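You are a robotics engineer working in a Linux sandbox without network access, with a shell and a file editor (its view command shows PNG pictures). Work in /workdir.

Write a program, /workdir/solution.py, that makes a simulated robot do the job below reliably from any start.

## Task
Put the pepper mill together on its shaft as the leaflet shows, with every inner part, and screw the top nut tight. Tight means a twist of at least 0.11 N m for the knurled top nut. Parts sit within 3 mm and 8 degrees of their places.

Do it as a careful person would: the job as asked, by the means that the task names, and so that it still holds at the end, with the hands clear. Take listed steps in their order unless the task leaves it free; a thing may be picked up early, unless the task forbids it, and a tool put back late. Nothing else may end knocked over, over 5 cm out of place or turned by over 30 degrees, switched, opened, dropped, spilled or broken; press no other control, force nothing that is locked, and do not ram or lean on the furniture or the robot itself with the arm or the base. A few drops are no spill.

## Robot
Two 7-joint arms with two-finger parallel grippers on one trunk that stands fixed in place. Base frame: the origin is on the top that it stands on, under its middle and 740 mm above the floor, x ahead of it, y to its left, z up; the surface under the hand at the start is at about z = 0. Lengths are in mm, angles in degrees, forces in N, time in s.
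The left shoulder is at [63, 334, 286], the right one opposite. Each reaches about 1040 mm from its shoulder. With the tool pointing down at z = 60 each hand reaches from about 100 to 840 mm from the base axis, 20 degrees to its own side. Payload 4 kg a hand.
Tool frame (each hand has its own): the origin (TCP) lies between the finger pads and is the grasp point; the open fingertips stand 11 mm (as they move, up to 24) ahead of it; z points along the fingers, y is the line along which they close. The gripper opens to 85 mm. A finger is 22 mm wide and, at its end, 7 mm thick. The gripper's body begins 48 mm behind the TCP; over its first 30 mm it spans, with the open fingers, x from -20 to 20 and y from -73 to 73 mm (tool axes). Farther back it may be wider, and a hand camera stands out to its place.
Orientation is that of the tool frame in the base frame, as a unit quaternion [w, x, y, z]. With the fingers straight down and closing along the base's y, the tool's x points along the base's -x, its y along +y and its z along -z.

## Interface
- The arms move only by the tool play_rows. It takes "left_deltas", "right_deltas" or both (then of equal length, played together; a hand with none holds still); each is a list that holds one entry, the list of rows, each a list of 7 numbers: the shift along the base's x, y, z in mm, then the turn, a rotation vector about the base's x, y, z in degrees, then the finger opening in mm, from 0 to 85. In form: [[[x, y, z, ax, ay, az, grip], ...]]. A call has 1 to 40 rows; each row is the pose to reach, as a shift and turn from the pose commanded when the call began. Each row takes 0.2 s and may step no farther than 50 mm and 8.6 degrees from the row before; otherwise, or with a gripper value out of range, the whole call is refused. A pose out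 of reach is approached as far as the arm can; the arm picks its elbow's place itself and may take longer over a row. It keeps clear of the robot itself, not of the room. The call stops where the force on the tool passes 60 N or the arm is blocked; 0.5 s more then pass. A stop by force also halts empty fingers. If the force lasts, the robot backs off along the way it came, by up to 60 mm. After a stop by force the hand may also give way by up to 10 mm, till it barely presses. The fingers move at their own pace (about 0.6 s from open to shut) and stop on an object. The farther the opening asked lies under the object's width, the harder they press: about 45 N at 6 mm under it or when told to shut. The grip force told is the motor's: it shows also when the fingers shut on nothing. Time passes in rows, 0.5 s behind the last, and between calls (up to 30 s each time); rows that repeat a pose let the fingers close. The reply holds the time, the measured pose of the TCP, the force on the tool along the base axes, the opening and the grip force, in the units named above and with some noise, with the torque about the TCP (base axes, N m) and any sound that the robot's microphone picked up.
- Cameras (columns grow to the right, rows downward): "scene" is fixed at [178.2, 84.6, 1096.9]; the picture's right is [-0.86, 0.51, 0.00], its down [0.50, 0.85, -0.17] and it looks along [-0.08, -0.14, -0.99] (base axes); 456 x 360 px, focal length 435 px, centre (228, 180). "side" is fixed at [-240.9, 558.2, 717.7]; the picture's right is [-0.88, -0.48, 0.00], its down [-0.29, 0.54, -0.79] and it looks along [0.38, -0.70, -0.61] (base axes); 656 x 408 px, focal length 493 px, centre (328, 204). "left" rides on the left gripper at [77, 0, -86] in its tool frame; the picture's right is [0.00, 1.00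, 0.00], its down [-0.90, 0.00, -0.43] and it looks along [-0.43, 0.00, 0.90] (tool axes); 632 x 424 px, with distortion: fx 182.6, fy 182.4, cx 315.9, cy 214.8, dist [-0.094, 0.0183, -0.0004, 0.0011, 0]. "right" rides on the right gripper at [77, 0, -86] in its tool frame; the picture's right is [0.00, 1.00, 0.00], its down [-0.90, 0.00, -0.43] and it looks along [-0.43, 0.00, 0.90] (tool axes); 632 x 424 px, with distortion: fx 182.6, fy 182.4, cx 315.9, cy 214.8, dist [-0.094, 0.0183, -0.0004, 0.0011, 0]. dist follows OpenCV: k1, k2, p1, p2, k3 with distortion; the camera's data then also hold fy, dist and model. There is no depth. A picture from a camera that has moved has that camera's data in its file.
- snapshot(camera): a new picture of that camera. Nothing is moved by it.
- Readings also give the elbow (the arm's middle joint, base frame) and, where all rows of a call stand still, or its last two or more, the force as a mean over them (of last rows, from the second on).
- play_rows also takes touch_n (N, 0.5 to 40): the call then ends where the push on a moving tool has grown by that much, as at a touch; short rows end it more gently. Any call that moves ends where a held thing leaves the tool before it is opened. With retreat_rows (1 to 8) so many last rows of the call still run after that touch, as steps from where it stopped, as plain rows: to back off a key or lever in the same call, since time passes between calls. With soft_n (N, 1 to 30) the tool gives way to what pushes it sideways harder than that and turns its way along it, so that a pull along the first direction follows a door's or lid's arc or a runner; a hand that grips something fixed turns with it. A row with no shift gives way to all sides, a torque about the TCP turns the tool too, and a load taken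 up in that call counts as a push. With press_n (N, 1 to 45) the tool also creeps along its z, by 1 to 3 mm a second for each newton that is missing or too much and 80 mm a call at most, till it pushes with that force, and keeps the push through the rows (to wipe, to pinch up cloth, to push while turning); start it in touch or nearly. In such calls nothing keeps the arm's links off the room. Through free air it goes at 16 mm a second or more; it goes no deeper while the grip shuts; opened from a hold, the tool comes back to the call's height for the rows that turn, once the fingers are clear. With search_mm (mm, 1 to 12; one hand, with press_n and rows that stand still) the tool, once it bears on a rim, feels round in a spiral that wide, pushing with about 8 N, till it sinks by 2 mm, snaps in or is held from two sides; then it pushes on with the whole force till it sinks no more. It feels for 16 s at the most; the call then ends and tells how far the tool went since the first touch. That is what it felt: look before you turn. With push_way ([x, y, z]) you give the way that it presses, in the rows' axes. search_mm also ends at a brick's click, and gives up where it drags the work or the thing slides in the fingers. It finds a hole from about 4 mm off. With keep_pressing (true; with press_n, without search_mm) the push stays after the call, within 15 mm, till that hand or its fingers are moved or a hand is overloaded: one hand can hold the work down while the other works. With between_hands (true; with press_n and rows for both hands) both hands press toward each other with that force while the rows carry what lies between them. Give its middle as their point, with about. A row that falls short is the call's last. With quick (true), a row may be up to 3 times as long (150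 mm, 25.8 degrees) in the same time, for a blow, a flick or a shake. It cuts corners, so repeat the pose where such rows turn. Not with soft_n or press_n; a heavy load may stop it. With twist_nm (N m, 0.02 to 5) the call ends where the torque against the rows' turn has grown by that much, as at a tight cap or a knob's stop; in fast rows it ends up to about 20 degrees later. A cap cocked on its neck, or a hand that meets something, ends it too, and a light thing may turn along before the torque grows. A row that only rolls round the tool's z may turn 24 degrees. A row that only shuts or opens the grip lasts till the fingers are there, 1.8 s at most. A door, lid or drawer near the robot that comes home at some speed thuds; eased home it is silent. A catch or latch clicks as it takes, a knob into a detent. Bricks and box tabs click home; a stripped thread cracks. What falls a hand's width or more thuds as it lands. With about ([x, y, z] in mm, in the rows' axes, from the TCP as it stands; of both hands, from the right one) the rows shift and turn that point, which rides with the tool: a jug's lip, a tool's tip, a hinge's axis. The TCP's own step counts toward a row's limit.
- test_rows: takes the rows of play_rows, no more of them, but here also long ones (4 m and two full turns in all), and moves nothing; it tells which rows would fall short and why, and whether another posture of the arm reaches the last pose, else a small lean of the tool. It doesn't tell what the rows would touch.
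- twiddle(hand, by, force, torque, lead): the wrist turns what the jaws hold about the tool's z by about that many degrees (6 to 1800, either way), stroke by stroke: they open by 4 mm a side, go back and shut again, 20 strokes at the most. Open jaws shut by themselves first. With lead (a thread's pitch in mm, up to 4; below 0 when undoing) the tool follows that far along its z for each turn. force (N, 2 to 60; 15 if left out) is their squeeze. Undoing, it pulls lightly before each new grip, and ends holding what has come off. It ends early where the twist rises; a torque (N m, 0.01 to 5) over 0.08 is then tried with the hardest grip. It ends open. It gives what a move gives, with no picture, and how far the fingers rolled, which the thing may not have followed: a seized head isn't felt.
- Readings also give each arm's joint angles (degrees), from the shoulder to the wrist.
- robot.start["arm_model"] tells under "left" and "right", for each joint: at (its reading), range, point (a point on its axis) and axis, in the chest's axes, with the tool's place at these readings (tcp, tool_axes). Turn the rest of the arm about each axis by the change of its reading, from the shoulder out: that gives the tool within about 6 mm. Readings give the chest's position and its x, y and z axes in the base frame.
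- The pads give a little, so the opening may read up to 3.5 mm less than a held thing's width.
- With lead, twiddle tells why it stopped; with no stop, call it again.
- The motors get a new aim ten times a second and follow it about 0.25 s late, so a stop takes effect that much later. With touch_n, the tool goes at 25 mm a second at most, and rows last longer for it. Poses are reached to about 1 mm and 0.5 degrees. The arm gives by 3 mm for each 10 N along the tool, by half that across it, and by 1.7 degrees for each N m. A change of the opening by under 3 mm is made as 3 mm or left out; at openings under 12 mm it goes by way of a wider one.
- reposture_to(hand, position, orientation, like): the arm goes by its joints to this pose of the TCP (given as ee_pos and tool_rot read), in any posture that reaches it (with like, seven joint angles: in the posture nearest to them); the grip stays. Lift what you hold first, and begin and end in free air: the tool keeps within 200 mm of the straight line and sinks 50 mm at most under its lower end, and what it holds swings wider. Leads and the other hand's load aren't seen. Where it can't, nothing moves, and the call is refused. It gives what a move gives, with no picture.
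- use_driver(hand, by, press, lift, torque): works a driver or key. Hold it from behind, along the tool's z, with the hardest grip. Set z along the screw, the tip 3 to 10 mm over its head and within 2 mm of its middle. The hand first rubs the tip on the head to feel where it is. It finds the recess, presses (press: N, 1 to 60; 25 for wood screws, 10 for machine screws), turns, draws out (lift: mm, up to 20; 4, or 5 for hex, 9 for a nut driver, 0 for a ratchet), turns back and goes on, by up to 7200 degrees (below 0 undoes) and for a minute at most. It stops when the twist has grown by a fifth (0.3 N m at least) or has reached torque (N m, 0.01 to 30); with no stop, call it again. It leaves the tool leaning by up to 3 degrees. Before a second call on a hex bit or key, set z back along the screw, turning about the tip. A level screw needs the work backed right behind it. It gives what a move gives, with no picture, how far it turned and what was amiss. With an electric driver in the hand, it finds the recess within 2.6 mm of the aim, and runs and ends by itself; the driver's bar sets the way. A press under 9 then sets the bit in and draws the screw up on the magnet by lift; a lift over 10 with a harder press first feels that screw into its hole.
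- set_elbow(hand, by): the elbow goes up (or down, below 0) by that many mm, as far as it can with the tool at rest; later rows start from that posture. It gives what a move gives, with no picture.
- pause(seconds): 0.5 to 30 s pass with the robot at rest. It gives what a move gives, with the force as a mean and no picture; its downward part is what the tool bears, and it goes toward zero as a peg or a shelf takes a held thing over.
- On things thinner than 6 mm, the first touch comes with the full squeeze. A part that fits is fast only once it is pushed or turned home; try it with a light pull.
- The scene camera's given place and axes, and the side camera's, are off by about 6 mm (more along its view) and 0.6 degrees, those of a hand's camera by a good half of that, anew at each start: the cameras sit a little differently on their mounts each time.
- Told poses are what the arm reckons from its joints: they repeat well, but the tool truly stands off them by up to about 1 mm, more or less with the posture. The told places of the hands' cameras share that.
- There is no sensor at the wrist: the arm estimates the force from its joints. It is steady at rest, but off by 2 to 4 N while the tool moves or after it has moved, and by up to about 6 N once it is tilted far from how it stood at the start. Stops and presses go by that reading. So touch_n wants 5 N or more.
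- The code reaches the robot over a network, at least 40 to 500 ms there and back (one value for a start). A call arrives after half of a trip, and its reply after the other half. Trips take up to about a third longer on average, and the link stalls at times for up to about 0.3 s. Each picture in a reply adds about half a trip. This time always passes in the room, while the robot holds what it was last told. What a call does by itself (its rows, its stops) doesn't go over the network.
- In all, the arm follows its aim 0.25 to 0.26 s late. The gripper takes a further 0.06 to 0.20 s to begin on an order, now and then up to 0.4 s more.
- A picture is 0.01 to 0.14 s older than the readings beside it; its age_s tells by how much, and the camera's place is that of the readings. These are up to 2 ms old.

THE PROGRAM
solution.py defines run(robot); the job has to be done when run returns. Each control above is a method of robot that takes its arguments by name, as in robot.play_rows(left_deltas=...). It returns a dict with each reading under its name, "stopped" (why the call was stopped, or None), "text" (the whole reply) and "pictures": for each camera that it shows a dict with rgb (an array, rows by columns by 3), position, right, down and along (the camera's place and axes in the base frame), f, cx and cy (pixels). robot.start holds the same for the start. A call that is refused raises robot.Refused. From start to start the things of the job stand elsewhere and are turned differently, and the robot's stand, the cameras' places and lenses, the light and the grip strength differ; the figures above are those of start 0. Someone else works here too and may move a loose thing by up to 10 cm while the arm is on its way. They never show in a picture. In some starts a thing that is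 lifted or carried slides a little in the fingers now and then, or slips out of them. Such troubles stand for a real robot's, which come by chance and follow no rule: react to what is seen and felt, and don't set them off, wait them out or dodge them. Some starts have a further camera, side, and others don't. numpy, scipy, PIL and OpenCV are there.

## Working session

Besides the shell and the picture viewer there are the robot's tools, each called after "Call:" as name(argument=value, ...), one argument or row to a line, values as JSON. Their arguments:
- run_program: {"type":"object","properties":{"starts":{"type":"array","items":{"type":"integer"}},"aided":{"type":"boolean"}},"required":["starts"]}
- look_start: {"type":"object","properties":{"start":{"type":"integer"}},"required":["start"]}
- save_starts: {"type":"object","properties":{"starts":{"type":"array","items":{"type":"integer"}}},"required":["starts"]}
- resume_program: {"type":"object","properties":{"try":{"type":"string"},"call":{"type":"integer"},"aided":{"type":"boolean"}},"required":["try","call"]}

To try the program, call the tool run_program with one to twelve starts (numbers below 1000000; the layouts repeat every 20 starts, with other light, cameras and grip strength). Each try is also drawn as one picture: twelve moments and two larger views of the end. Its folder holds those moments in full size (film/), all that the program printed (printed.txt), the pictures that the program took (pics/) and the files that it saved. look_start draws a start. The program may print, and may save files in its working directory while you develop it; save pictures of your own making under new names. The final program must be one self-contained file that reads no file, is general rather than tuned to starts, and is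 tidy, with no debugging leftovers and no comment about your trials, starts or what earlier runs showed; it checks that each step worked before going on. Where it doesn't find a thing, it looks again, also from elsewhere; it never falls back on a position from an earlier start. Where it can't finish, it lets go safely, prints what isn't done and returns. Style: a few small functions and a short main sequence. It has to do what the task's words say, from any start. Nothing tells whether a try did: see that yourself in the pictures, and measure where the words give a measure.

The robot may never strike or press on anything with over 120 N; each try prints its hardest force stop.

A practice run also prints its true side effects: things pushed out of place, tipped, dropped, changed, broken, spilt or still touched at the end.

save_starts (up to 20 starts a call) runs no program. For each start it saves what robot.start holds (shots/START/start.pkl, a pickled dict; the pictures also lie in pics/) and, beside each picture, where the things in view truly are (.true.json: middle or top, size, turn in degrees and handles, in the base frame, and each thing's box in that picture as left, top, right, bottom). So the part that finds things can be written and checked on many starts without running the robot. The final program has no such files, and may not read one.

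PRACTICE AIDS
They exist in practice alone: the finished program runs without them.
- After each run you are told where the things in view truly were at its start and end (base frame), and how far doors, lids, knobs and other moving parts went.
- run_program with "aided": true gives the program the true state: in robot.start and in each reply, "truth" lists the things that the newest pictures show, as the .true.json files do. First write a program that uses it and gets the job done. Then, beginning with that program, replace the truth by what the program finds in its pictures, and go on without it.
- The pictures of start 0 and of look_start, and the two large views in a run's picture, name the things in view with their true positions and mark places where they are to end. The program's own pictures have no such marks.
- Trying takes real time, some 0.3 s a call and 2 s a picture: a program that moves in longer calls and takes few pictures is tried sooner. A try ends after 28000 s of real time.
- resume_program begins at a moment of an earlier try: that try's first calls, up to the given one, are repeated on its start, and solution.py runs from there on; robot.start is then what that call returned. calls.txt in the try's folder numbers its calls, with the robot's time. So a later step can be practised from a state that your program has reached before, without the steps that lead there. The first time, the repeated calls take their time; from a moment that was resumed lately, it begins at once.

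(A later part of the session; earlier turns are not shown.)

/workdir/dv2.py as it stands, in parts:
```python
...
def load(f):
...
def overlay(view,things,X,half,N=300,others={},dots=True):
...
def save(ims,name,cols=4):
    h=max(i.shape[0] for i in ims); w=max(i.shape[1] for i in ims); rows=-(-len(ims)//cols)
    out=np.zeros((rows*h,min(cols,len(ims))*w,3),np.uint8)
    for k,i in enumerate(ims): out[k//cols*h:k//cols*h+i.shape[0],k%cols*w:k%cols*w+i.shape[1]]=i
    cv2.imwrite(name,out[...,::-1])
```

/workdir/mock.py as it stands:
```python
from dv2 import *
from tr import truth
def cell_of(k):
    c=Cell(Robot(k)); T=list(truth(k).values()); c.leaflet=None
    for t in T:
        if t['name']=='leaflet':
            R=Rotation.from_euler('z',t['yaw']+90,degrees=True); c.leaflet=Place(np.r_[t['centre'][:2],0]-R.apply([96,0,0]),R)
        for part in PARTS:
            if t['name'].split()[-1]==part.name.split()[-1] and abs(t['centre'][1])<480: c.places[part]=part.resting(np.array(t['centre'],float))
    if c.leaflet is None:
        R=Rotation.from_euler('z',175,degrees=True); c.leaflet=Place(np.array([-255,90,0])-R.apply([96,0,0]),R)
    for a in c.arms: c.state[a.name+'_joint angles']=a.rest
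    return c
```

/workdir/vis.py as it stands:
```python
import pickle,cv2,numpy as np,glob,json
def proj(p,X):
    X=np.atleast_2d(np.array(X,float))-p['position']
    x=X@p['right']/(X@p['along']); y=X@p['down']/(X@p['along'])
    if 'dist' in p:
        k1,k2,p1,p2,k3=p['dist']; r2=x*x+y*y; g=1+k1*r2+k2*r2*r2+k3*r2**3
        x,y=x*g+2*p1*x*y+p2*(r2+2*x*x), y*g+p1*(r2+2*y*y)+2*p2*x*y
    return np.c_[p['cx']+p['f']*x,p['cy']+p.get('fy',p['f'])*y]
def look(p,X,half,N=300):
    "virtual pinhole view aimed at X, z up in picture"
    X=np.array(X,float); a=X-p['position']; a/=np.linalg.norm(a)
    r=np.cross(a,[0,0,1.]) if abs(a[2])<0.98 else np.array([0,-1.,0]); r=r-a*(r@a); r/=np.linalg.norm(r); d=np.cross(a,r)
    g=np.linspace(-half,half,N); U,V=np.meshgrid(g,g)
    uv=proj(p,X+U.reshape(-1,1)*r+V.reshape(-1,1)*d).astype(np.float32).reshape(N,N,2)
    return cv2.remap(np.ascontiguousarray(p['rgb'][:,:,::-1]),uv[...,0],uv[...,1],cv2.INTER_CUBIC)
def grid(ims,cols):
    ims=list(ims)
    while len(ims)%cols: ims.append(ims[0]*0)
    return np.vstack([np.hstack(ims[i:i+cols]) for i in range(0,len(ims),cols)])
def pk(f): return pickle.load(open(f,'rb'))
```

```bash
cd /workdir && cat src/g_finding* src/h_skills*
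```

```text
# ---------------------------------------------------------------- finding things

# Outlooks of the left hand over the table (x, y, the camera's height, yaw); the right hand's are their mirror images.
OUTLOOKS = [(290, 60, 300, 180), (135, 30, 380, 0), (0, 140, 300, 60), (190, 190, 300, 270), (300, 310, 300, 105), (190, 440, 310, 150)]


def overlook(cell, xy, height, yaw=None, standoff=0.0, lean=0, arms=None):
    """A view from about this height, yaw and lean, with the camera standoff short of xy; None if no hand gets there."""
    yaws, lifts = (grid.ravel() for grid in np.meshgrid(YAWS, [0, 15, 40, 80, 140]))
    turns = attitude(yaws, lean)
    tcps = np.r_[xy[:2], height] + np.outer(lifts, UP) + attitude(yaws).apply([standoff, 0, 0]) - turns.apply(CAMERA)
    cost = 0.3 * lifts + (0 if yaw is None else 0.25 * np.abs((yaws - yaw + 180) % 360 - 180))
    paths = np.stack([tcps * FLAT + np.outer(np.maximum(tcps[:, 2], TRAVEL_Z), UP), tcps], 1)
    ways = [way for arm in arms or ([cell.carrier] if cell.carrier else cell.arms)
            for way in arm.ways(paths, turns, shape_of(arm.opening if arm.load else 85, arm.load), cost=cost)]
    if ways:
        way = min(ways, key=lambda way: way.score)
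        way.arm.go(way, 85)
        if way.path[1, 2] < TRAVEL_Z:
            way.arm.move(way.path[1], way.turn, hold=2)
        return way.arm.look()


def sweep(cell, arm):
    """An arm's views of its half of the table."""
    views = [overlook(cell, (x, arm.side * y), height, arm.side * yaw, arms=[arm]) for x, y, height, yaw in OUTLOOKS]
    return list(filter(None, views))


def find_leaflet(views):
    """The place of the middle of the leaflet's front edge, with x pointing away from the robot; or None."""
    floor, best = floor_map(views), (0.6, None)
    offsets = np.stack(np.meshgrid(*[np.arange(-95, 96) * GRID_STEP] * 2, 0.0, indexing="ij"), -1)[:, :, 0]
    for heading in [*np.arange(-40, 41, 1.5), *np.arange(140, 221, 1.5)]:
        turn = Rotation.from_euler("z", heading, degrees=True)
        back, side, _ = np.moveaxis(offsets @ turn.as_matrix(), -1, 0)
        edge = np.where((back > 0) & (np.abs(side) < 210), 1, -1 - 2 * (back > 0)) * (np.abs(back) < 21) * (np.abs(side) < 270)
        fits = cv2.filter2D(floor, -1, np.float32(edge / np.abs(edge).sum()), borderType=cv2.BORDER_CONSTANT)
        fits *= (np.abs(GRID[..., 1]) < 280) & (GRID @ turn.apply([1, 0, 0]) > 60)
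        if fits.max() > best[0]:
            best = fits.max(), Place(GRID.reshape(-1, 3)[fits.argmax()], turn)
    return best[1]


def blobs(cell, views, slack):
    """The middles and radii of the things on the table that are not accounted for."""
    stuff = floor_map(views, 9, slack, cell.obstacles()) > 0.2
    points = GRID[stuff] + 9 * UP
    stuff[stuff] = (room_gaps(points, cell.leaflet) > -5) | (np.abs(points[:, 1]) > 485)
    boxes = cv2.connectedComponentsWithStats(np.uint8(stuff))[2][1:, :4]
    return [((GRID[row, column] + GRID[row + rows - 1, column + columns - 1]) / 2, max(rows, columns) * GRID_STEP / 2 - slack)
            for column, row, columns, rows in boxes]


def judge(cell, views, part, place, reach, count=3):
    """The place near this one where a part fits the nearest views that show it, and the match; None if none does."""
    views = sorted((view for view in views if view.shows_well(part, place)), key=lambda view: view.rays(place.origin)[1])[:count]
    if not views:
        return place, None
    others = {other: cell.places[other] for other in (FOOT, BODY, HEAD) if other in cell.places and other not in cell.group(part, place)}
    others.update(cell.carried)
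    found = match(views, cell.group(part, place), reach, others)
    if reach > 3 and np.linalg.norm(found.shift) > 4 and found.quality > 0:
        return judge(cell, views, part, place.shifted(found.shift), 3, count)
    return place.shifted(found.shift), found


def best_pose(cell, groups, part, middle, reach, count):
    """The place and match of a part at its likeliest attitude around middle; each group of views is matched by itself."""
    def trial(tilt, heading):
        place = part.resting(middle, tilt, heading)
        found = [pair for views in groups if (pair := judge(cell, views, part, place, reach, count))[1]]
        if not found:
            return -np.inf, place, None
        origin, score, quality = (np.mean(column, axis=0) for column in zip(*[(at.origin, *fit[1:]) for at, fit in found]))
        return score * (1 + 0.02 * place.axis @ cell.trail.axis), Place(origin, place.turn), Match(None, score, quality)

    def best(attitudes):
        return max((trial(*angles) for angles in attitudes), key=lambda found: found[0])[1:]

    if part not in cell.fallen:
        return best([(0, 0)])
    place, found = best([(0, 0), *product(part.lying, range(0, 180, 30))] if part.reversible else
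                        [(0, 0), (180, 0), *product(part.lying, range(0, 360, 30))])
    for step in (12, 5, 2) if round(place.tilt) % 180 else ():
        middle, reach = part.middle(place), 2
        place, found = best([(round(place.tilt), place.heading + k * step) for k in (-1, 0, 1)])
    return place, found


def examine(cell, part, place):
    """The place of a part that seems to be here, from two close views; None if it is not."""
    middle, size = part.middle(place), max(max(each.height, 2 * each.radius) for each in cell.missing)
    height, lean = (max(size, 30) + 32, -30) if size < 60 and cell.missing == [part] else (size + 110, 0)
    places = dict(cell.places)
    cell.put(part, place)
    try:
        views = [overlook(cell, middle, height, yaw, 27, lean) for yaw in (130, 230)]
    finally:
        cell.places = places
    place, found = best_pose(cell, [[view] for view in views if view], part, middle, 6, 1)
    return place if found and found.quality > GOOD else None


def identify(cell, views, rough=False):
    """Gives the missing parts the places of the blobs that they fit best, with a closer look where in doubt."""
    slack, count = (9, 1) if rough else (0, 3)
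    wanted, spots = cell.missing, blobs(cell, views, slack)
    scores, trials = np.zeros((len(wanted), len(spots))), {}
    for (i, part), (j, (middle, radius)) in product(enumerate(wanted), enumerate(spots)):
        if 0.4 * part.radius - slack < radius < part.radius + 0.6 * part.height + 8:
            _, found = trials[i, j] = best_pose(cell, [views], part, middle, 6 + slack + abs(radius - part.radius), count)
            scores[i, j] = found.score if found and found.quality > FAIR else 0
    while scores.any():
        i, j = max(zip(*linear_sum_assignment(scores, maximize=True)), key=lambda pair: scores[pair])
        part, (place, found), scores[i, j] = wanted[i], trials[i, j], 0
        if not rough and (part in cell.fallen or found.quality < SURE):
            place = examine(cell, part, place)
        if place:
            cell.put(part, place)
            if place.tilt < 1:
                cell.fallen.discard(part)
            scores[i], scores[:, j] = 0, 0


def calibrate(cell, views):
    """How a camera sits on its mount, from where its views show the same parts."""
    marks = [part for part in (FOOT, RING, COLLAR, BUSH, DISC, HEAD, COLLET) if part in cell.places]
    tops = np.array([cell.places[part].origin + min(part.height, 18) * UP for part in marks]).reshape(-1, 3)

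    def misses(x):
        for view in views:
            view.aim(x[:6])
        points = tops + np.c_[x[6:].reshape(-1, 2), np.zeros(len(marks))]
        errors = [view.pixels(points[k]) - pixel for view, k, pixel in sightings]
        return np.r_[np.ravel(errors) / 0.15, x[:3] / 3, x[3:6] / 0.4, x[6:] / 10]

    x = np.zeros(6 + 2 * len(marks))
    for reach in (20, 3):
        sightings = []
        for view, (k, part) in product(views, enumerate(marks)):
            place, found = judge(cell, [view], part, cell.places[part].shifted([*x[6 + 2 * k:8 + 2 * k], 0]), reach)
            if found and found.quality > GOOD:
                sightings.append((view, k, view.pixels(place.origin + tops[k, 2] * UP)))
        x = least_squares(misses, x, loss="soft_l1").x
        misses(x)
    return x[:6]


def survey(cell):
    """Finds the leaflet and the parts, and calibrates the hands' cameras on the way."""
    for arm in cell.arms:
        arm.move(np.clip(arm.tcp, [-np.inf, -np.inf, 340], [380, np.inf, np.inf]))
    for arm in sorted(cell.arms, key=lambda arm: -arm.side * arm.tcp[1]):
        arm.park()
    leaflet = find_leaflet([cell.look("scene")])
    cell.leaflet = leaflet and leaflet.shifted(leaflet.turn.apply([-20, 0, 0]))
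    halves = [sweep(cell, arm) for arm in cell.arms]
    views = halves[0] + halves[1]
    cell.leaflet = find_leaflet(views) or cell.leaflet
    if cell.leaflet is None:
        raise Trouble("the leaflet is not in sight")
    identify(cell, views, rough=True)
    for arm, half in zip(cell.arms, halves):
        arm.mount = calibrate(cell, half)
    cell.leaflet = find_leaflet(views) or cell.leaflet
    cell.places.clear()
    cell.surveyed = True
    identify(cell, views)


def follow(cell, part, view, reach):
    """Brings a part's place up to date; it must be about where it was."""
    was = cell.places[part].origin
    place, found = judge(cell, [view], part, cell.places[part], reach)
    if found and found.quality < FAIR:
        cell.forget(part)
        raise Trouble(f"the {part.name} is gone from its place")
    cell.put(part, place)
    if np.linalg.norm(place.origin - was) > 8:
        raise Trouble(f"the {part.name} has moved")


def search(cell):
    """Looks for the missing parts around where one was last seen, then farther, then all over the table."""
    trail = cell.trail.origin * FLAT
    for radius, count in ((50, 2), (190, 5), (None, 0)):
        if radius:
            spots = trail + around(np.array([radius, 0.0]), np.linspace(0, 2 * np.pi, count, False) + np.pi / 2)
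            views = list(filter(None, (overlook(cell, spot, 310, standoff=20) for spot in spots)))
        else:
            views = [view for arm in cell.arms for view in sweep(cell, arm)]
        for part in [part for part in cell.places if part not in cell.stack[1:]]:
            place, found = judge(cell, views, part, cell.places[part], 6)
            cell.put(part, place)
            if found and found.quality < FAIR:
                cell.forget(part)
        cell.fallen.update(cell.missing)
        identify(cell, views)
        if not cell.missing:
            return
    raise Trouble("not found: " + ", ".join(part.name for part in cell.missing))


# ---------------------------------------------------------------- taking and putting

def approach(cell, way, part, opening):
    """Brings the open fingers around a part, with an eye on it."""
    arm, planned = way.arm, cell.places[part].origin
    arm.go(way, opening)
    for stage, reach in ((way.path[0], 10), (way.path[2:4], 4)):
        arm.move(stage + cell.places[part].origin - planned, way.turn, hold=2)
        follow(cell, part, arm.look(), reach)
    path = way.path + cell.places[part].origin - planned
    arm.settle(path[4], way.turn)
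    if arm.reach(path[5], way.turn, step=5.0, hold=2, touch_n=10) and np.linalg.norm(arm.tcp - path[5]) > 2.5:
        raise Trouble(f"the fingers met something at the {part.name}")


def grasp(arm, width):
    """Shuts the fingers; returns whether there is a thing of that width between them."""
    arm.move(opening=max(0, width - 8), hold=4)
    return -4.5 < arm.read("grip_width") - width < 3


def find_in_fingers(arm, view, way, reach):
    """Brings the load's place in the fingers up to date, along one way."""
    shift = match([view], arm.cell.carried, reach, axes=[way], on_table=False).shift
    arm.load = arm.load._replace(place=arm.load.place.shifted(arm.turn.inv().apply(shift)))


def take(cell, grip):
    """Picks a part up."""
    way, load = grip
    arm, part = way.arm, load.part
    approach(cell, way, part, load.width + 16)
    cell.forget(part)
    if not grasp(arm, load.width):
        raise Trouble(f"the {part.name} is not between the fingers")
    arm.load = load
    if load.goal is None:
        find_in_fingers(arm, arm.look(), arm.turn.apply([1, 0, 0]), 4)
    arm.withdraw()


def put_down(cell, arm):
    """Sets the load on the table, in the open."""
    part = arm.load.part
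    arm.withdraw()
    way = putting_way(arm, arm.load, arm.joints, free_spots(cell, part))
    if way is None:
        raise Trouble(f"there is no room to set the {part.name} down")
    arm.go(way, arm.load.width + 16)
    arm.move(way.path[1:4], way.turn)
    if not any(arm.reach(way.path[5] - 25 * UP, way.turn, step=3.0, touch_n=6) and arm.tcp[2] < way.path[5, 2] + 2 for _ in range(3)):
        raise Trouble(f"the {part.name} did not get down to the table")
    if part in cell.fallen:
        cell.trail = arm.held
    else:
        cell.put(part, part.resting(part.middle(arm.held)))
    arm.let_go()
    arm.withdraw()


def lay_aside(cell, arm):
    """Marks the load to go back to the table and get a closer look."""
    arm.load = arm.load._replace(goal=arm.load.goal or 0)
    cell.fallen.add(arm.load.part)


# ---------------------------------------------------------------- fitting

POKES = np.vstack([np.zeros(3), *(around(np.array([radius, 0.0]), np.linspace(0, 2 * np.pi, count, False))
                                  for radius, count in ((1.3, 5), (2.5, 8)))])


def roll(arm, angle, spin, force):
    """Turns the hand clockwise about the shaft while it presses down."""
    pivot = (arm.held.origin - arm.tcp) * FLAT if arm.load else np.zeros(3)
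    arm.reach(None, arm.turn * Rotation.from_euler("z", angle, degrees=True), spin=spin, press_n=force, about=pivot.tolist())


def over_shaft(arm, place, height, turn):
    """Where the TCP is when a thing at this place in the fingers is on the shaft's axis at this height."""
    tcp = arm.cell.mill + height * UP - turn.apply(place.origin)
    return np.r_[tcp[:2], max(tcp[2], LOWEST_OVER_SHAFT)]


def view_mill(cell, way, opening):
    """Takes a hand to where it sees the mill, and brings the places of the mill and of the load up to date."""
    arm = way.arm
    arm.go(way, opening)
    arm.move(way.path[0], way.turn, hold=2)
    view = arm.look()
    if arm.load:
        find_in_fingers(arm, view, UP, 6)
    follow(cell, FOOT, view, 6)
    return view


def sink(arm):
    """Lowers the load till it touches something; returns whether it got as far as the hand can take it."""
    part, place = arm.load[:2]
    low = over_shaft(arm, place, part.seat - 6, arm.turn)[2]
    touched = arm.reach(np.r_[arm.tcp[:2], low], step=3.0, touch_n=6)
    return not touched or arm.held.origin[2] < part.seat + part.proud


def find_square(arm):
    """Turns the load on the top of the shaft's square till its hole goes over it."""
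    for _ in range(6):
        roll(arm, 20, 3.0, 7)
        if arm.held.origin[2] < SQUARE_TOP - 6:
            return sink(arm)


def thread(arm, turn):
    """Feels the load onto the shaft and down it; returns whether it went."""
    part, place = arm.load[:2]
    height = SHAFT_TOP
    arm.move(over_shaft(arm, place, height + 25, turn), turn)
    for poke in POKES:
        arm.settle(over_shaft(arm, place, height + 4, turn) + poke, turn)
        if sink(arm) or part.square and abs(arm.held.origin[2] - SQUARE_TOP) < 4.5 and find_square(arm):
            return True
        height = min(arm.held.origin[2], SHAFT_TOP)
        arm.move(arm.tcp + 4 * UP, turn)


def start_nut(arm):
    """Screws the nut on by a good turn, pressing lightly so that the foot stays."""
    tcp, turn = np.r_[arm.held.origin[:2], arm.tcp[2]], arm.turn
    for stroke in range(3):
        if stroke:
            arm.let_go()
            arm.move(tcp, turn, spin=8.0)
            grasp(arm, NUT.width)
        roll(arm, STROKE, 8.0, 8)


def fit(cell, arm):
    """Puts the load on the shaft."""
    part = arm.load.part
    ways = fitting_ways(arm, arm.load, cell.mill, STROKE if part.square or part is NUT else 0)
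    if not ways:
        return lay_aside(cell, arm)
    view_mill(cell, ways[0], part.width + 12)
    try:
        if not thread(arm, ways[0].turn):
            return lay_aside(cell, arm)
    except Trouble:
        if arm.load:
            raise
    cell.stack_up(part)
    if part is NUT and arm.load:
        start_nut(arm)
    arm.let_go()


def feel_height(arm, part, turn):
    """Presses a part home with the fingertips; returns the height of its bottom."""
    opening, force = part.press
    under_tips = Place((fingertip(opening) + part.height) * UP, None)
    arm.move(over_shaft(arm, under_tips, SHAFT_TOP + 5, turn), turn, opening, hold=3)
    low = over_shaft(arm, under_tips, part.seat - 6, turn)
    if arm.reach(low, turn, step=4.0, touch_n=6) and force:
        arm.reach(hold=10, press_n=force)
        arm.move(arm.tcp + 4 * UP, turn, hold=2)
        arm.reach(low, turn, step=2.0, touch_n=6)
    height = arm.tool.at(under_tips.origin)[2]
    arm.move(arm.tcp + 6 * UP, turn)
    return height


def see_height(cell, part, view):
    """The height at which a view shows the last part of the stack on the shaft; far below the table if it does not."""
    def score(height):
        things = {**cell.group(FOOT, cell.places[FOOT]), part: cell.places[FOOT].shifted(height * UP)}
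        return match([view], things, 2).score
    return max([-999, *np.arange(part.seat, SHAFT_TOP, 4)], key=score)


def check_seat(cell):
    """Makes sure that the last part is in its place, and takes hold of it again if it hangs above."""
    part = cell.stack[-1]
    ways = [way for arm in cell.arms for way in fitting_ways(arm, hold(part), cell.mill)]
    if not ways:
        raise Trouble("the mill is out of reach")
    way = min(ways, key=lambda way: way.score)
    view = view_mill(cell, way, part.width + 12)
    height = feel_height(way.arm, part, way.turn) if part.press else see_height(cell, part, view)
    if height < part.seat - 4:
        cell.unstack()
        raise Trouble(f"the {part.name} is not on the shaft")
    if height < max(part.seat + 3, 90):
        cell.seated = part
    elif part is not BUSH:
        way.arm.move(over_shaft(way.arm, hold(part).place, height + 25, way.turn), way.turn, part.width + 12, hold=3)
        way.arm.move(over_shaft(way.arm, hold(part).place, height, way.turn), way.turn, step=5.0, touch_n=10)
        if grasp(way.arm, part.width):
            cell.unstack()
            way.arm.load = hold(part)


def screw_down(cell, way):
    """Turns the nut till the twist stops it twice running."""
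    arm, stops = way.arm, 0
    view_mill(cell, way, NUT.width + 12)
    arm.move(way.path[1], way.turn)
    arm.settle(cell.mill + 182.5 * UP, way.turn)
    if not grasp(arm, NUT.width):
        cell.unstack()
        raise Trouble("the top nut is not on the shaft")
    arm.let_go()
    for _ in range(10):
        arm.settle(cell.mill + max(arm.tcp[2], 178) * UP, arm.turn)
        stopped = cell.call("twiddle", hand=arm.name, by=90 if stops else 1080, force=15, lead=1, torque=0.2 + 0.05 * stops)
        stops = stops + 1 if stopped and "twist" in stopped else 0
        if stops == 2:
            arm.move(arm.tcp + 30 * UP)
            cell.tight = abs(feel_height(arm, NUT, arm.turn) - NUT.seat) < 2.5
            return


def tighten(cell):
    """One hand holds the foot while the other screws the nut tight."""
    ways = plan_tightening(cell, cell.mill)
    if not ways:
        raise Trouble("there is no room to hold the foot")
    holder, turner = (way.arm for way in ways)
    approach(cell, ways[0], FOOT, 74)
    if not grasp(holder, 2 * FOOT.radius):
        raise Trouble("the foot is not between the fingers")
    holder.parked = True
    try:
        screw_down(cell, ways[1])
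    finally:
        holder.parked = False
        turner.park()
    holder.park()


# ---------------------------------------------------------------- the job

def next_grip(cell):
    """The grip on the next part, to fit it or to bring it into the open first; or on the foot, if that stands badly."""
    part, mill = PARTS[len(cell.stack)], cell.mill
    if cell.places[FOOT].tilt > 1 or not (workable(cell, mill) if part is CONE else fitters(cell, mill)):
        return plan_shift(cell, FOOT)
    direct = [] if cell.places[part].tilt > 1 else grips(cell, part, cell.places[part], fitters(cell, mill))
    return direct[0] if direct and direct[0].way.score < EASY else plan_shift(cell, part)


def advance(cell):
    """Takes the step that is due."""
    arm = cell.carrier
    if not cell.surveyed:
        survey(cell)
    elif cell.missing:
        search(cell)
    elif arm:
        (fit if arm.load.goal is None else put_down)(cell, arm)
    elif cell.stack == PARTS:
        tighten(cell)
    elif cell.seated is not cell.stack[-1]:
        check_seat(cell)
    else:
        take(cell, next_grip(cell))


def attempt(step, *arguments):
    """Takes a step; returns whether it worked, and tells of its trouble if not."""
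    try:
        step(*arguments)
    except Trouble as trouble:
        print(f"Trouble: {trouble}")
        return False
    return True


def give_up(cell):
    """Sets down what is held, takes the hands away and tells what is not done."""
    for arm in cell.arms:
        if arm.load:
            lay_aside(cell, arm)
            attempt(put_down, cell, arm)
        attempt(arm.park)
    left = PARTS[PARTS.index(cell.seated) + 1:-1]
    print("Not done:", ", ".join([f"fitting the {part.name}" for part in left] + ["screwing the top nut tight"]))


def run(robot):
    cell, steps, troubles = Cell(robot), Counter(), Counter()
    while not cell.tight and steps[cell.seated] < 30:
        stage = cell.seated
        cell.troubles = troubles[stage]
        steps[stage] += 1
        troubles[stage] += not attempt(advance, cell)
    if cell.tight:
        print("The mill is together and its top nut is tight.")
    else:
        give_up(cell)
```

```bash
cd /workdir; cat bx.sh; cat x_dev.py 2>/dev/null || cat src/x_dev.py; cat sm.sh; ls
```

```text
cat src/a_head.py src/b_parts.py src/c_motion.py src/d_cell.py src/e_eyes.py src/f_plans.py src/g_finding.py $(ls src/h_*.py 2>/dev/null) "$@" > solution.py; python3 -c "import ast;ast.parse(open('solution.py').read())"
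# ---- development hooks: log against the truth, save views
import pickle,time,sys
np.set_printoptions(suppress=True,precision=1,linewidth=200)
TRUE={}; LOG=open('log.txt','w',buffering=1); CELL=[None]; COUNT=[0]
def log(*a): print('%6.1f c%d'%(CELL[0].state['t'],COUNT[0]),*a,file=LOG)
def short(p): return p.name.split()[-1]
def note_truth(cell):
    for t in cell.state.get('truth') or []:
        for part in PARTS:
            if t['name'].split()[-1]==short(part) and (abs(t['centre'][1])<480 or t['name'] in('pepper mill '+short(part),part.name)): TRUE[part]=dict(t,t=cell.state['t'])
def tr(part):
    t=TRUE.get(part)
    return '' if not t else f"[{short(part)} true {np.array(t['centre'])} z{t['foot_top_z'][0]:.0f} tilt {t['tilt']:.0f} yaw {t['yaw']:.0f}{'' if t['t']==CELL[0].state['t'] else ' old'}]"
_call=Cell.call
def call(self,control,**k):
    CELL[0]=self; COUNT[0]+=1
    try:
        r=_call(self,control,**k)
        if control!='play_rows' and control!='snapshot' or r and 'touch' not in r:
            log('  >',control,[l.split('; the commanded')[0][:150] for l in self.state['text'].split('\n') if not l.startswith(('t:','left_','right_','chest','left joints','right joints','taken'))])
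        return r
    finally:
        if control=='snapshot': note_truth(self)
        snd=[l for l in self.state.get('text','').split('\n') if 'sound' in l.lower() or 'heard' in l.lower()]
        if snd: log('  sound',snd)
Cell.call=call
_look=Cell.look
def look(self,camera,mount=np.zeros(6)):
    v=_look(self,camera,mount); f=sys._getframe(1); names=[]
    while f and len(names)<4: names.append(f.f_code.co_name); f=f.f_back
    tag=[n for n in names if n not in('look','overlook','<genexpr>','<listcomp>','wrapped')]+['x']
    a=self.carrier; P=lambda pl:(pl.origin,pl.turn.as_quat()); pic=dict(v.picture); pic['rgb']=cv2.imencode('.png',pic['rgb'])[1]
    pickle.dump(dict(picture=pic,blockers=v.blockers,mount=mount,camera=camera,truth=self.state.get('truth'),places={p.name:P(q) for p,q in self.places.items()},
        stack=len(self.stack),held=a and (a.load.part.name,P(a.held),P(a.tool)),leaflet=self.leaflet and P(self.leaflet),state={k:v for k,v in self.state.items() if k.startswith(('left_','right_'))}),
        open('v%04d_%s.pkl'%(self.state['t'],tag[0]),'wb'))
    return v
Cell.look=look
def wrap(name,after,before=None):
    f=globals()[name]
    def wrapped(*a,**k):
        b=before and before(*a,**k)
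        try: r=f(*a,**k)
        except Trouble as e:
            if not getattr(e,'seen',0): log('TROUBLE in',name,':',str(e)[:200]); e.seen=1
            raise
        after(r,b,*a,**k); return r
    globals()[name]=wrapped
def err(part,place): return (part.middle(place)-TRUE[part]['centre'])[:2] if part in TRUE else '?'
LAST=[None]
_match=match
def match(*a,**k): LAST[0]=r=_match(*a,**k); return r
wrap('calibrate',lambda r,b,c,v:log('mount',np.round(r,2).tolist(),len(v)))
wrap('survey',lambda r,b,c:log('surveyed',{short(p):err(p,q).round(1).tolist() if p in TRUE else q.origin[:2].round().tolist() for p,q in c.places.items()},'missing',[p.name for p in c.missing],'leaflet',c.leaflet.origin))
wrap('examine',lambda r,b,c,p,q:log('examine',short(p),q.origin,'tilt %.0f'%q.tilt,'->',r and (p.middle(r),round(r.tilt),round(np.degrees(np.arctan2(*r.turn.apply(UP)[1::-1])))),'q %.2f'%LAST[0].quality,tr(p)))
wrap('follow',lambda r,b,c,p,v,reach:log('  follow',short(p),'moved',(c.places[p].origin-b)[:2],'err',err(p,c.places[p]),'q %.2f'%LAST[0].quality if LAST[0] else 'unseen'),lambda c,p,v,reach:(LAST.__setitem__(0,None),c.places[p].origin)[1])
wrap('search',lambda r,b,c:log('found',[(short(p),round(c.places[p].tilt),tr(p)) for p in b if p in c.places]),lambda c:(log('search',[p.name for p in c.missing],c.trail.origin),c.missing)[1])
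def true_in_hand(arm):
    part=arm.load.part
    return arm.turn.inv().apply(np.array(TRUE[part]['centre'])-part.middle(arm.held)) if part in TRUE else '?'
def b_take(c,g): log('take',short(g.load.part),g.way.arm.name,'score %.0f'%g.way.score,'lean %.0f'%(180-Place(0,g.way.turn).tilt),'at',c.places[g.load.part].origin,'tilt %.0f'%c.places[g.load.part].tilt,'-> fit' if g.load.goal is None else '-> put %d flaw %.1f'%(g.load.goal,g.load.flaw))
wrap('take',lambda r,b,c,g:g.load.goal is not None or log('  taken; offset',g.way.arm.load.place.origin-g.load.place.origin),b_take)
wrap('grasp',lambda r,b,a,w:log('  grasp',w,'reads',a.read('grip_width'),a.read('grip_force'),r))
wrap('put_down',lambda r,b,c,a:log('put down',short(b),c.places[b].origin if b in c.places else c.trail.origin),lambda c,a:a.load.part)
wrap('lay_aside',lambda r,b,c,a:log("LAY ASIDE"))
wrap('view_mill',lambda r,b,c,w,o:w.arm.load and log('  in hand: slid %.1f'%(w.arm.load.place.origin-b)[2],'true-believed',true_in_hand(w.arm),tr(w.arm.load.part)),lambda c,w,o:w.arm.load and w.arm.load.place.origin)
wrap('sink',lambda r,b,a:log('  sink',short(a.load.part),(a.held.origin-a.cell.mill).round(1),a.read('wrist_force'),r))
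wrap('find_square',lambda r,b,a:log('  square',r,'turned %.0f'%np.degrees((a.turn*b.inv()).magnitude())),lambda a:a.turn)
wrap('feel_height',lambda r,b,a,p,t:log('  felt',short(p),'%.1f'%r,'seat',p.seat))
wrap('see_height',lambda r,b,c,p,v:log('  seen',short(p),r,'seat',p.seat))
wrap('check_seat',lambda r,b,c:log('checked',short(c.seated),tr(b),tr(FOOT)),lambda c:c.stack[-1])
wrap('tighten',lambda r,b,c:log('tight',c.tight))
wrap('advance',lambda *a:0)
_run=run
def run(robot):
    try: _run(robot)
    finally:
        c=CELL[0]; log('END cpu %.0f'%time.process_time())
        try:
            c.call('snapshot',camera='scene')
            for p in PARTS: log(tr(p))
        except Exception as e: log(e)
# compact summary of a log
grep -E " take | examine | search |DROP| T | TT |RESULT|GIVE|grasp|TROUBLE|END|LAY" runs/$1/log.txt | sed -E 's/^ *([0-9]+)\.[0-9] c[0-9]+ +/\1 /; s/ +/ /g; s/score /s/; s/ at \[[^]]*\]//; s/true //; s/ True//; s/[0-9]+ grasp [0-9]+ reads/|/; s/array//; s/(examine [a-z]+) \[[^]]*\]/\1/; s/\.0?([] ,])/\1/g; s/^[0-9]+ T .*//;s/search \[[^]]*\]/search/; s/(\[ ?-?[0-9]+)\.[0-9]/\1/g' | awk '/^\|/{printf " %s",$0;next}{printf "\n%s",$0}' | cut -c1-170 | grep -v "^[0-9]* *$"
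a.png
att.py
build_exp.sh
bx.sh
c1.py
c2.py
cal0.py
dat.py
dv.py
dv2.py
e3.py
e4.py
e5.py
e6.py
ed.py
ev.py
exp1.py
exp2.py
kin0.py
lg.sh
lib0.py
mk.py
mock.py
mont.py
old
pics
runs
set.pkl
shots
sm.sh
solution.py
src
start0
t.py
tr.py
v
vis.py
x1.py
x2.py
x3.py
x4.py
x5.py
x6.py
x7.py
x_dev.py
x_truth.py
```

```bash
cd /workdir; cat att.py dat.py dv2.py; cat x7.py; sh sm.sh 023_start24; ls runs/023_start24 | head -80
```

```text
from dat import *
from mock import cell_of
def scores(part,X,views,c):
    out={}
    for tilt in (0,180,*part.lying):
        best=(-1e9,)
        for h in ([0] if tilt%180==0 else range(0,360,15)):
            pl=part.resting(X,tilt,h); fs=[judge(c,[v],part,pl,5,1)[1] for v in views]; fs=[f for f in fs if f]
            if fs: best=max(best,(np.mean([f.score for f in fs]),h,np.mean([f.quality for f in fs])))
        out[tilt]=best
    return out
if __name__=='__main__':
    c=cell_of(0); c.places={}
    for run,t,part,X,tilt,axis,F in sets(R22+['021_start26']):
        if part.reversible or part in (BODY,): continue
        if len(sys.argv)>1 and not any(part.name.endswith(a) for a in sys.argv[1:]): continue
        vs=[load(f) for f in F]; vs=vs[1:]
        s=scores(part,X,vs,c); top=max(x[0] for x in s.values())
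        print(run,part.name[-6:],tilt,'d%.0f'%np.linalg.norm(vs[0].eye-X),' '.join('%d:%.2f'%(k,x[0]/top)+('@%d'%x[1] if k%180 else '') for k,x in s.items()),'q%.2f'%max(s.values())[2],'h',None if axis is None else round(np.degrees(np.arctan2(axis[1],axis[0]))%360))
from dv2 import *
import re
def sets(runs):
    out=[]
    for run in runs:
        fs=sorted(glob.glob(f'runs/{run}/v*_views.pkl')); last=0
        for l in open(f'runs/{run}/log.txt'):
            m=re.match(r' *([\d.]+) c\d+ DATA \[(\w+) true \[([^\]]*)\] z\S+ tilt (\d+) yaw (\S+?)( old)?\](?: axis (.*))?',l)
            if m:
                t=float(m[1]); part=[p for p in PARTS if p.name.endswith(m[2])][0]
                F=[f for f in fs if last<int(os.path.basename(f)[1:5])<=t][-3:]; last=t
                if not m[6]: out.append((run,t,part,np.array(m[3].split(),float),int(m[4]),m[7] and np.array(eval(m[7])),F))
    return out
R22=['022_start23','022_start26','022_start35','022_start31']
import pickle,sys,time,glob,os,numpy as np
exec(''.join(open(f).read() for f in ['src/a_head.py','src/b_parts.py','src/c_motion.py','src/d_cell.py','src/e_eyes.py','src/f_plans.py','src/g_finding.py']+sorted(glob.glob('src/h_*.py'))))
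from vis import pk,grid,look as zoom
np.set_printoptions(suppress=True,precision=2,linewidth=170)
BY={p.name:p for p in PARTS}
def PL(p): return Place(p[0],Rotation.from_quat(p[1]))
def load(f):
    d=pickle.load(open(f,'rb')); d['picture']['rgb']=cv2.imdecode(d['picture']['rgb'],1)
    v=View(d['picture'],d['blockers'],d['mount']); v.d=d; v.f=f
    v.places={BY[n]:PL(p) for n,p in d['places'].items()}
    v.true={}
    for t in d['truth'] or []:
        for part in PARTS:
            if t['name'].split()[-1]==part.name.split()[-1] and abs(t['centre'][1])<480: v.true[part]=t
    return v
def overlay(view,things,X,half,N=300,others={},dots=True):
    p=dict(view.picture); p['position']=view.eye; p['right'],p['down'],p['along']=view.axes.T
    im=zoom(p,X,half,N)[...,::-1]; im=np.ascontiguousarray((255*(im/255.)**0.7).astype(np.uint8)); a=unit(X-view.eye)
    if not things or not dots: return im
    sk=Sketch(view,things,others,True)
    r=np.cross(a,[0,0,1.]) if abs(a[2])<0.98 else np.array([0,-1.,0]); r=r-a*(r@a); r/=np.linalg.norm(r); d=np.cross(a,r)
    P=(sk.pairs[0]+sk.pairs[1])/2-view.eye; P=P/(P@a)[:,None]*np.linalg.norm(X-view.eye)
    for u,v in np.c_[P@r,P@d]/half*(N-1)/2+(N-1)/2: cv2.circle(im,(int(u*16),int(v*16)),10,(0,255,0),-1,cv2.LINE_AA,4)
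    return im
class Robot:
    class Refused(Exception): pass
    def __init__(s,k): s.start=pickle.load(open(f'shots/{k%20}/start.pkl','rb'))
def save(ims,name,cols=4):
    h=max(i.shape[0] for i in ims); w=max(i.shape[1] for i in ims); rows=-(-len(ims)//cols)
    out=np.zeros((rows*h,min(cols,len(ims))*w,3),np.uint8)
    for k,i in enumerate(ims): out[k//cols*h:k//cols*h+i.shape[0],k%cols*w:k%cols*w+i.shape[1]]=i
    cv2.imwrite(name,out[...,::-1])
def run(robot):
    cell=Cell(robot); survey(cell); rng=np.random.default_rng(int(abs(cell.mill[0])*10))
    base=[COLLET,DISC,CONE,NUT,COLLET,SPRING,HEAD,DISC,BUSH,COLLAR,BODY,RING]
    k=int(rng.integers(0,2))*4; order=base[k:]+base[:k]
    def drop(part):
        take(cell,plan_shift(cell,part)); arm=cell.carrier; spots=free_spots(cell,part)
        for goal in (rng.choice([55,-40,30]),0):
            way=putting_way(arm,arm.load._replace(goal=int(goal) if abs(goal)<part.tipping else int(0.9*part.tipping)),arm.joints,spots)
            if way: break
        arm.go(way,arm.load.width+16); arm.move(way.path[-1]+rng.uniform(50,110)*UP,way.turn,hold=3)
        cell.trail=arm.held; log('DROP',short(part),'from z %.0f tilt %.0f'%(arm.held.origin[2],arm.held.tilt)); arm.let_go(); arm.withdraw()
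    for part in order:
        if cell.state['t']>1700: break
        dropped=False; cell.troubles=0
        for step in range(30):
            try:
                if cell.missing: search(cell)
                elif cell.carrier: put_down(cell,cell.carrier)
                elif part in cell.fallen: take(cell,plan_shift(cell,part))
                elif dropped: break
                else: drop(part); dropped=True
            except Trouble as e:
                log('T',e); cell.troubles+=1
                if cell.troubles>4: log('GIVE UP'); return
        log('RESULT',short(part),'steps',step,tr(part))
    log('END')
113 take collet right s16 lean 0 tilt 0 -> put 0 flaw 3.8 | 21.6 40.6
155 DROP collet from z 77 tilt 30
159 search [215 -1.2 76.7]
179 examine collet tilt 180 -> (([217, -13 , 4 ]), 180, 0) q 1.28 [collet [181 -14 4] z0 tilt 0 yaw 110 old]
179 take collet right s34 lean 30 tilt 180 -> put -90 flaw 13.8 | 22.1 40.3
205 TROUBLE in put_down : the collet slipped out of the fingers
205 search [211 72.6 215.4]
231 examine collet tilt 180 -> (([344, 167.1, 4 ]), 180, 0) q 0.61 [collet [345 167 4] z0 tilt 0 yaw 113]
231 take collet right s34 lean 30 tilt 180 -> put -90 flaw 13.8 | 21.6 40.2
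282 search [218 132 17.4]
325 examine collet tilt 180 -> (([223, 111 , 4 ]), 180, 0) q 0.74 [collet [224 113 4] z0 tilt 180 yaw -39]
325 take collet left s33 lean 30 tilt 180 -> put -90 flaw 13.8 | 21.6 40.2
373 search [201 48.4 18 ]
437 examine collet tilt 90 -> (([200, 43.8, 10.5]), 90, -120) q 2.52 [collet [201 44 11] z0 tilt 90 yaw 149]
437 take collet left s18 lean 0 tilt 90 -> put -30 flaw 0.1 | 21.3 39.9
495 search [201 0.8 5.2]
539 examine collet tilt 0 -> (([200 , 3.2, 4 ]), 0, 0) q 1.04 [collet [201 4 4] z0 tilt 0 yaw 155]
539 RESULT collet steps 14 [collet [201 4 4] z0 tilt 0 yaw 155]
calls.txt
film
film.png
log.txt
pics
printed.txt
solution.py
v0019_survey.pkl
v0027_sweep.pkl
v0035_sweep.pkl
v0042_sweep.pkl
v0051_sweep.pkl
v0059_sweep.pkl
v0066_sweep.pkl
v0077_sweep.pkl
v0088_sweep.pkl
v0093_sweep.pkl
v0102_sweep.pkl
v0110_sweep.pkl
v0113_sweep.pkl
v0134_approach.pkl
v0137_approach.pkl
v0161_search.pkl
v0164_search.pkl
v0172_examine.pkl
v0179_examine.pkl
v0189_approach.pkl
v0192_approach.pkl
v0206_search.pkl
v0209_search.pkl
v0221_examine.pkl
v0231_examine.pkl
v0240_approach.pkl
v0243_approach.pkl
v0303_search.pkl
v0305_search.pkl
v0316_examine.pkl
v0325_examine.pkl
v0333_approach.pkl
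v0336_approach.pkl
v0398_search.pkl
v0401_search.pkl
v0421_examine.pkl
v0437_examine.pkl
v0456_approach.pkl
v0459_approach.pkl
v0518_search.pkl
v0520_search.pkl
v0532_examine.pkl
v0539_examine.pkl
```

```bash
cd /workdir && cat > t.py <<'E'
from dv2 import *
ims=[]
for f,X in [('0172',(217,-13)),('0179',(217,-13)),('0221',(345,167)),('0231',(345,167)),('0316',(224,113)),('0325',(224,113)),('0532',(201,4)),('0539',(201,4))]:
    v=load(f'runs/023_start24/v{f}_examine.pkl'); X=np.r_[X,4.]
    print(f,np.linalg.norm(v.eye-X),v.eye-X)
    ims.append(overlay(v,{},X,18,300))
save(ims,'a.png',4)
E
python3 t.py
```

```text
0172 62.90881351267879 [23.78 -6.68 57.86]
0179 76.84113742736373 [25.01 -0.62 72.65]
0221 62.65301381192901 [ 10.52 -21.38  57.95]
0231 62.01317638423475 [16.86 16.08 57.47]
0316 63.801520689200274 [ 20.26 -16.78  58.13]
0325 62.93031619331877 [24.39  6.66 57.63]
0532 62.65711182278811 [ 19.96 -13.81  57.76]
0539 76.86776518018544 [22.86  4.32 73.26]
```

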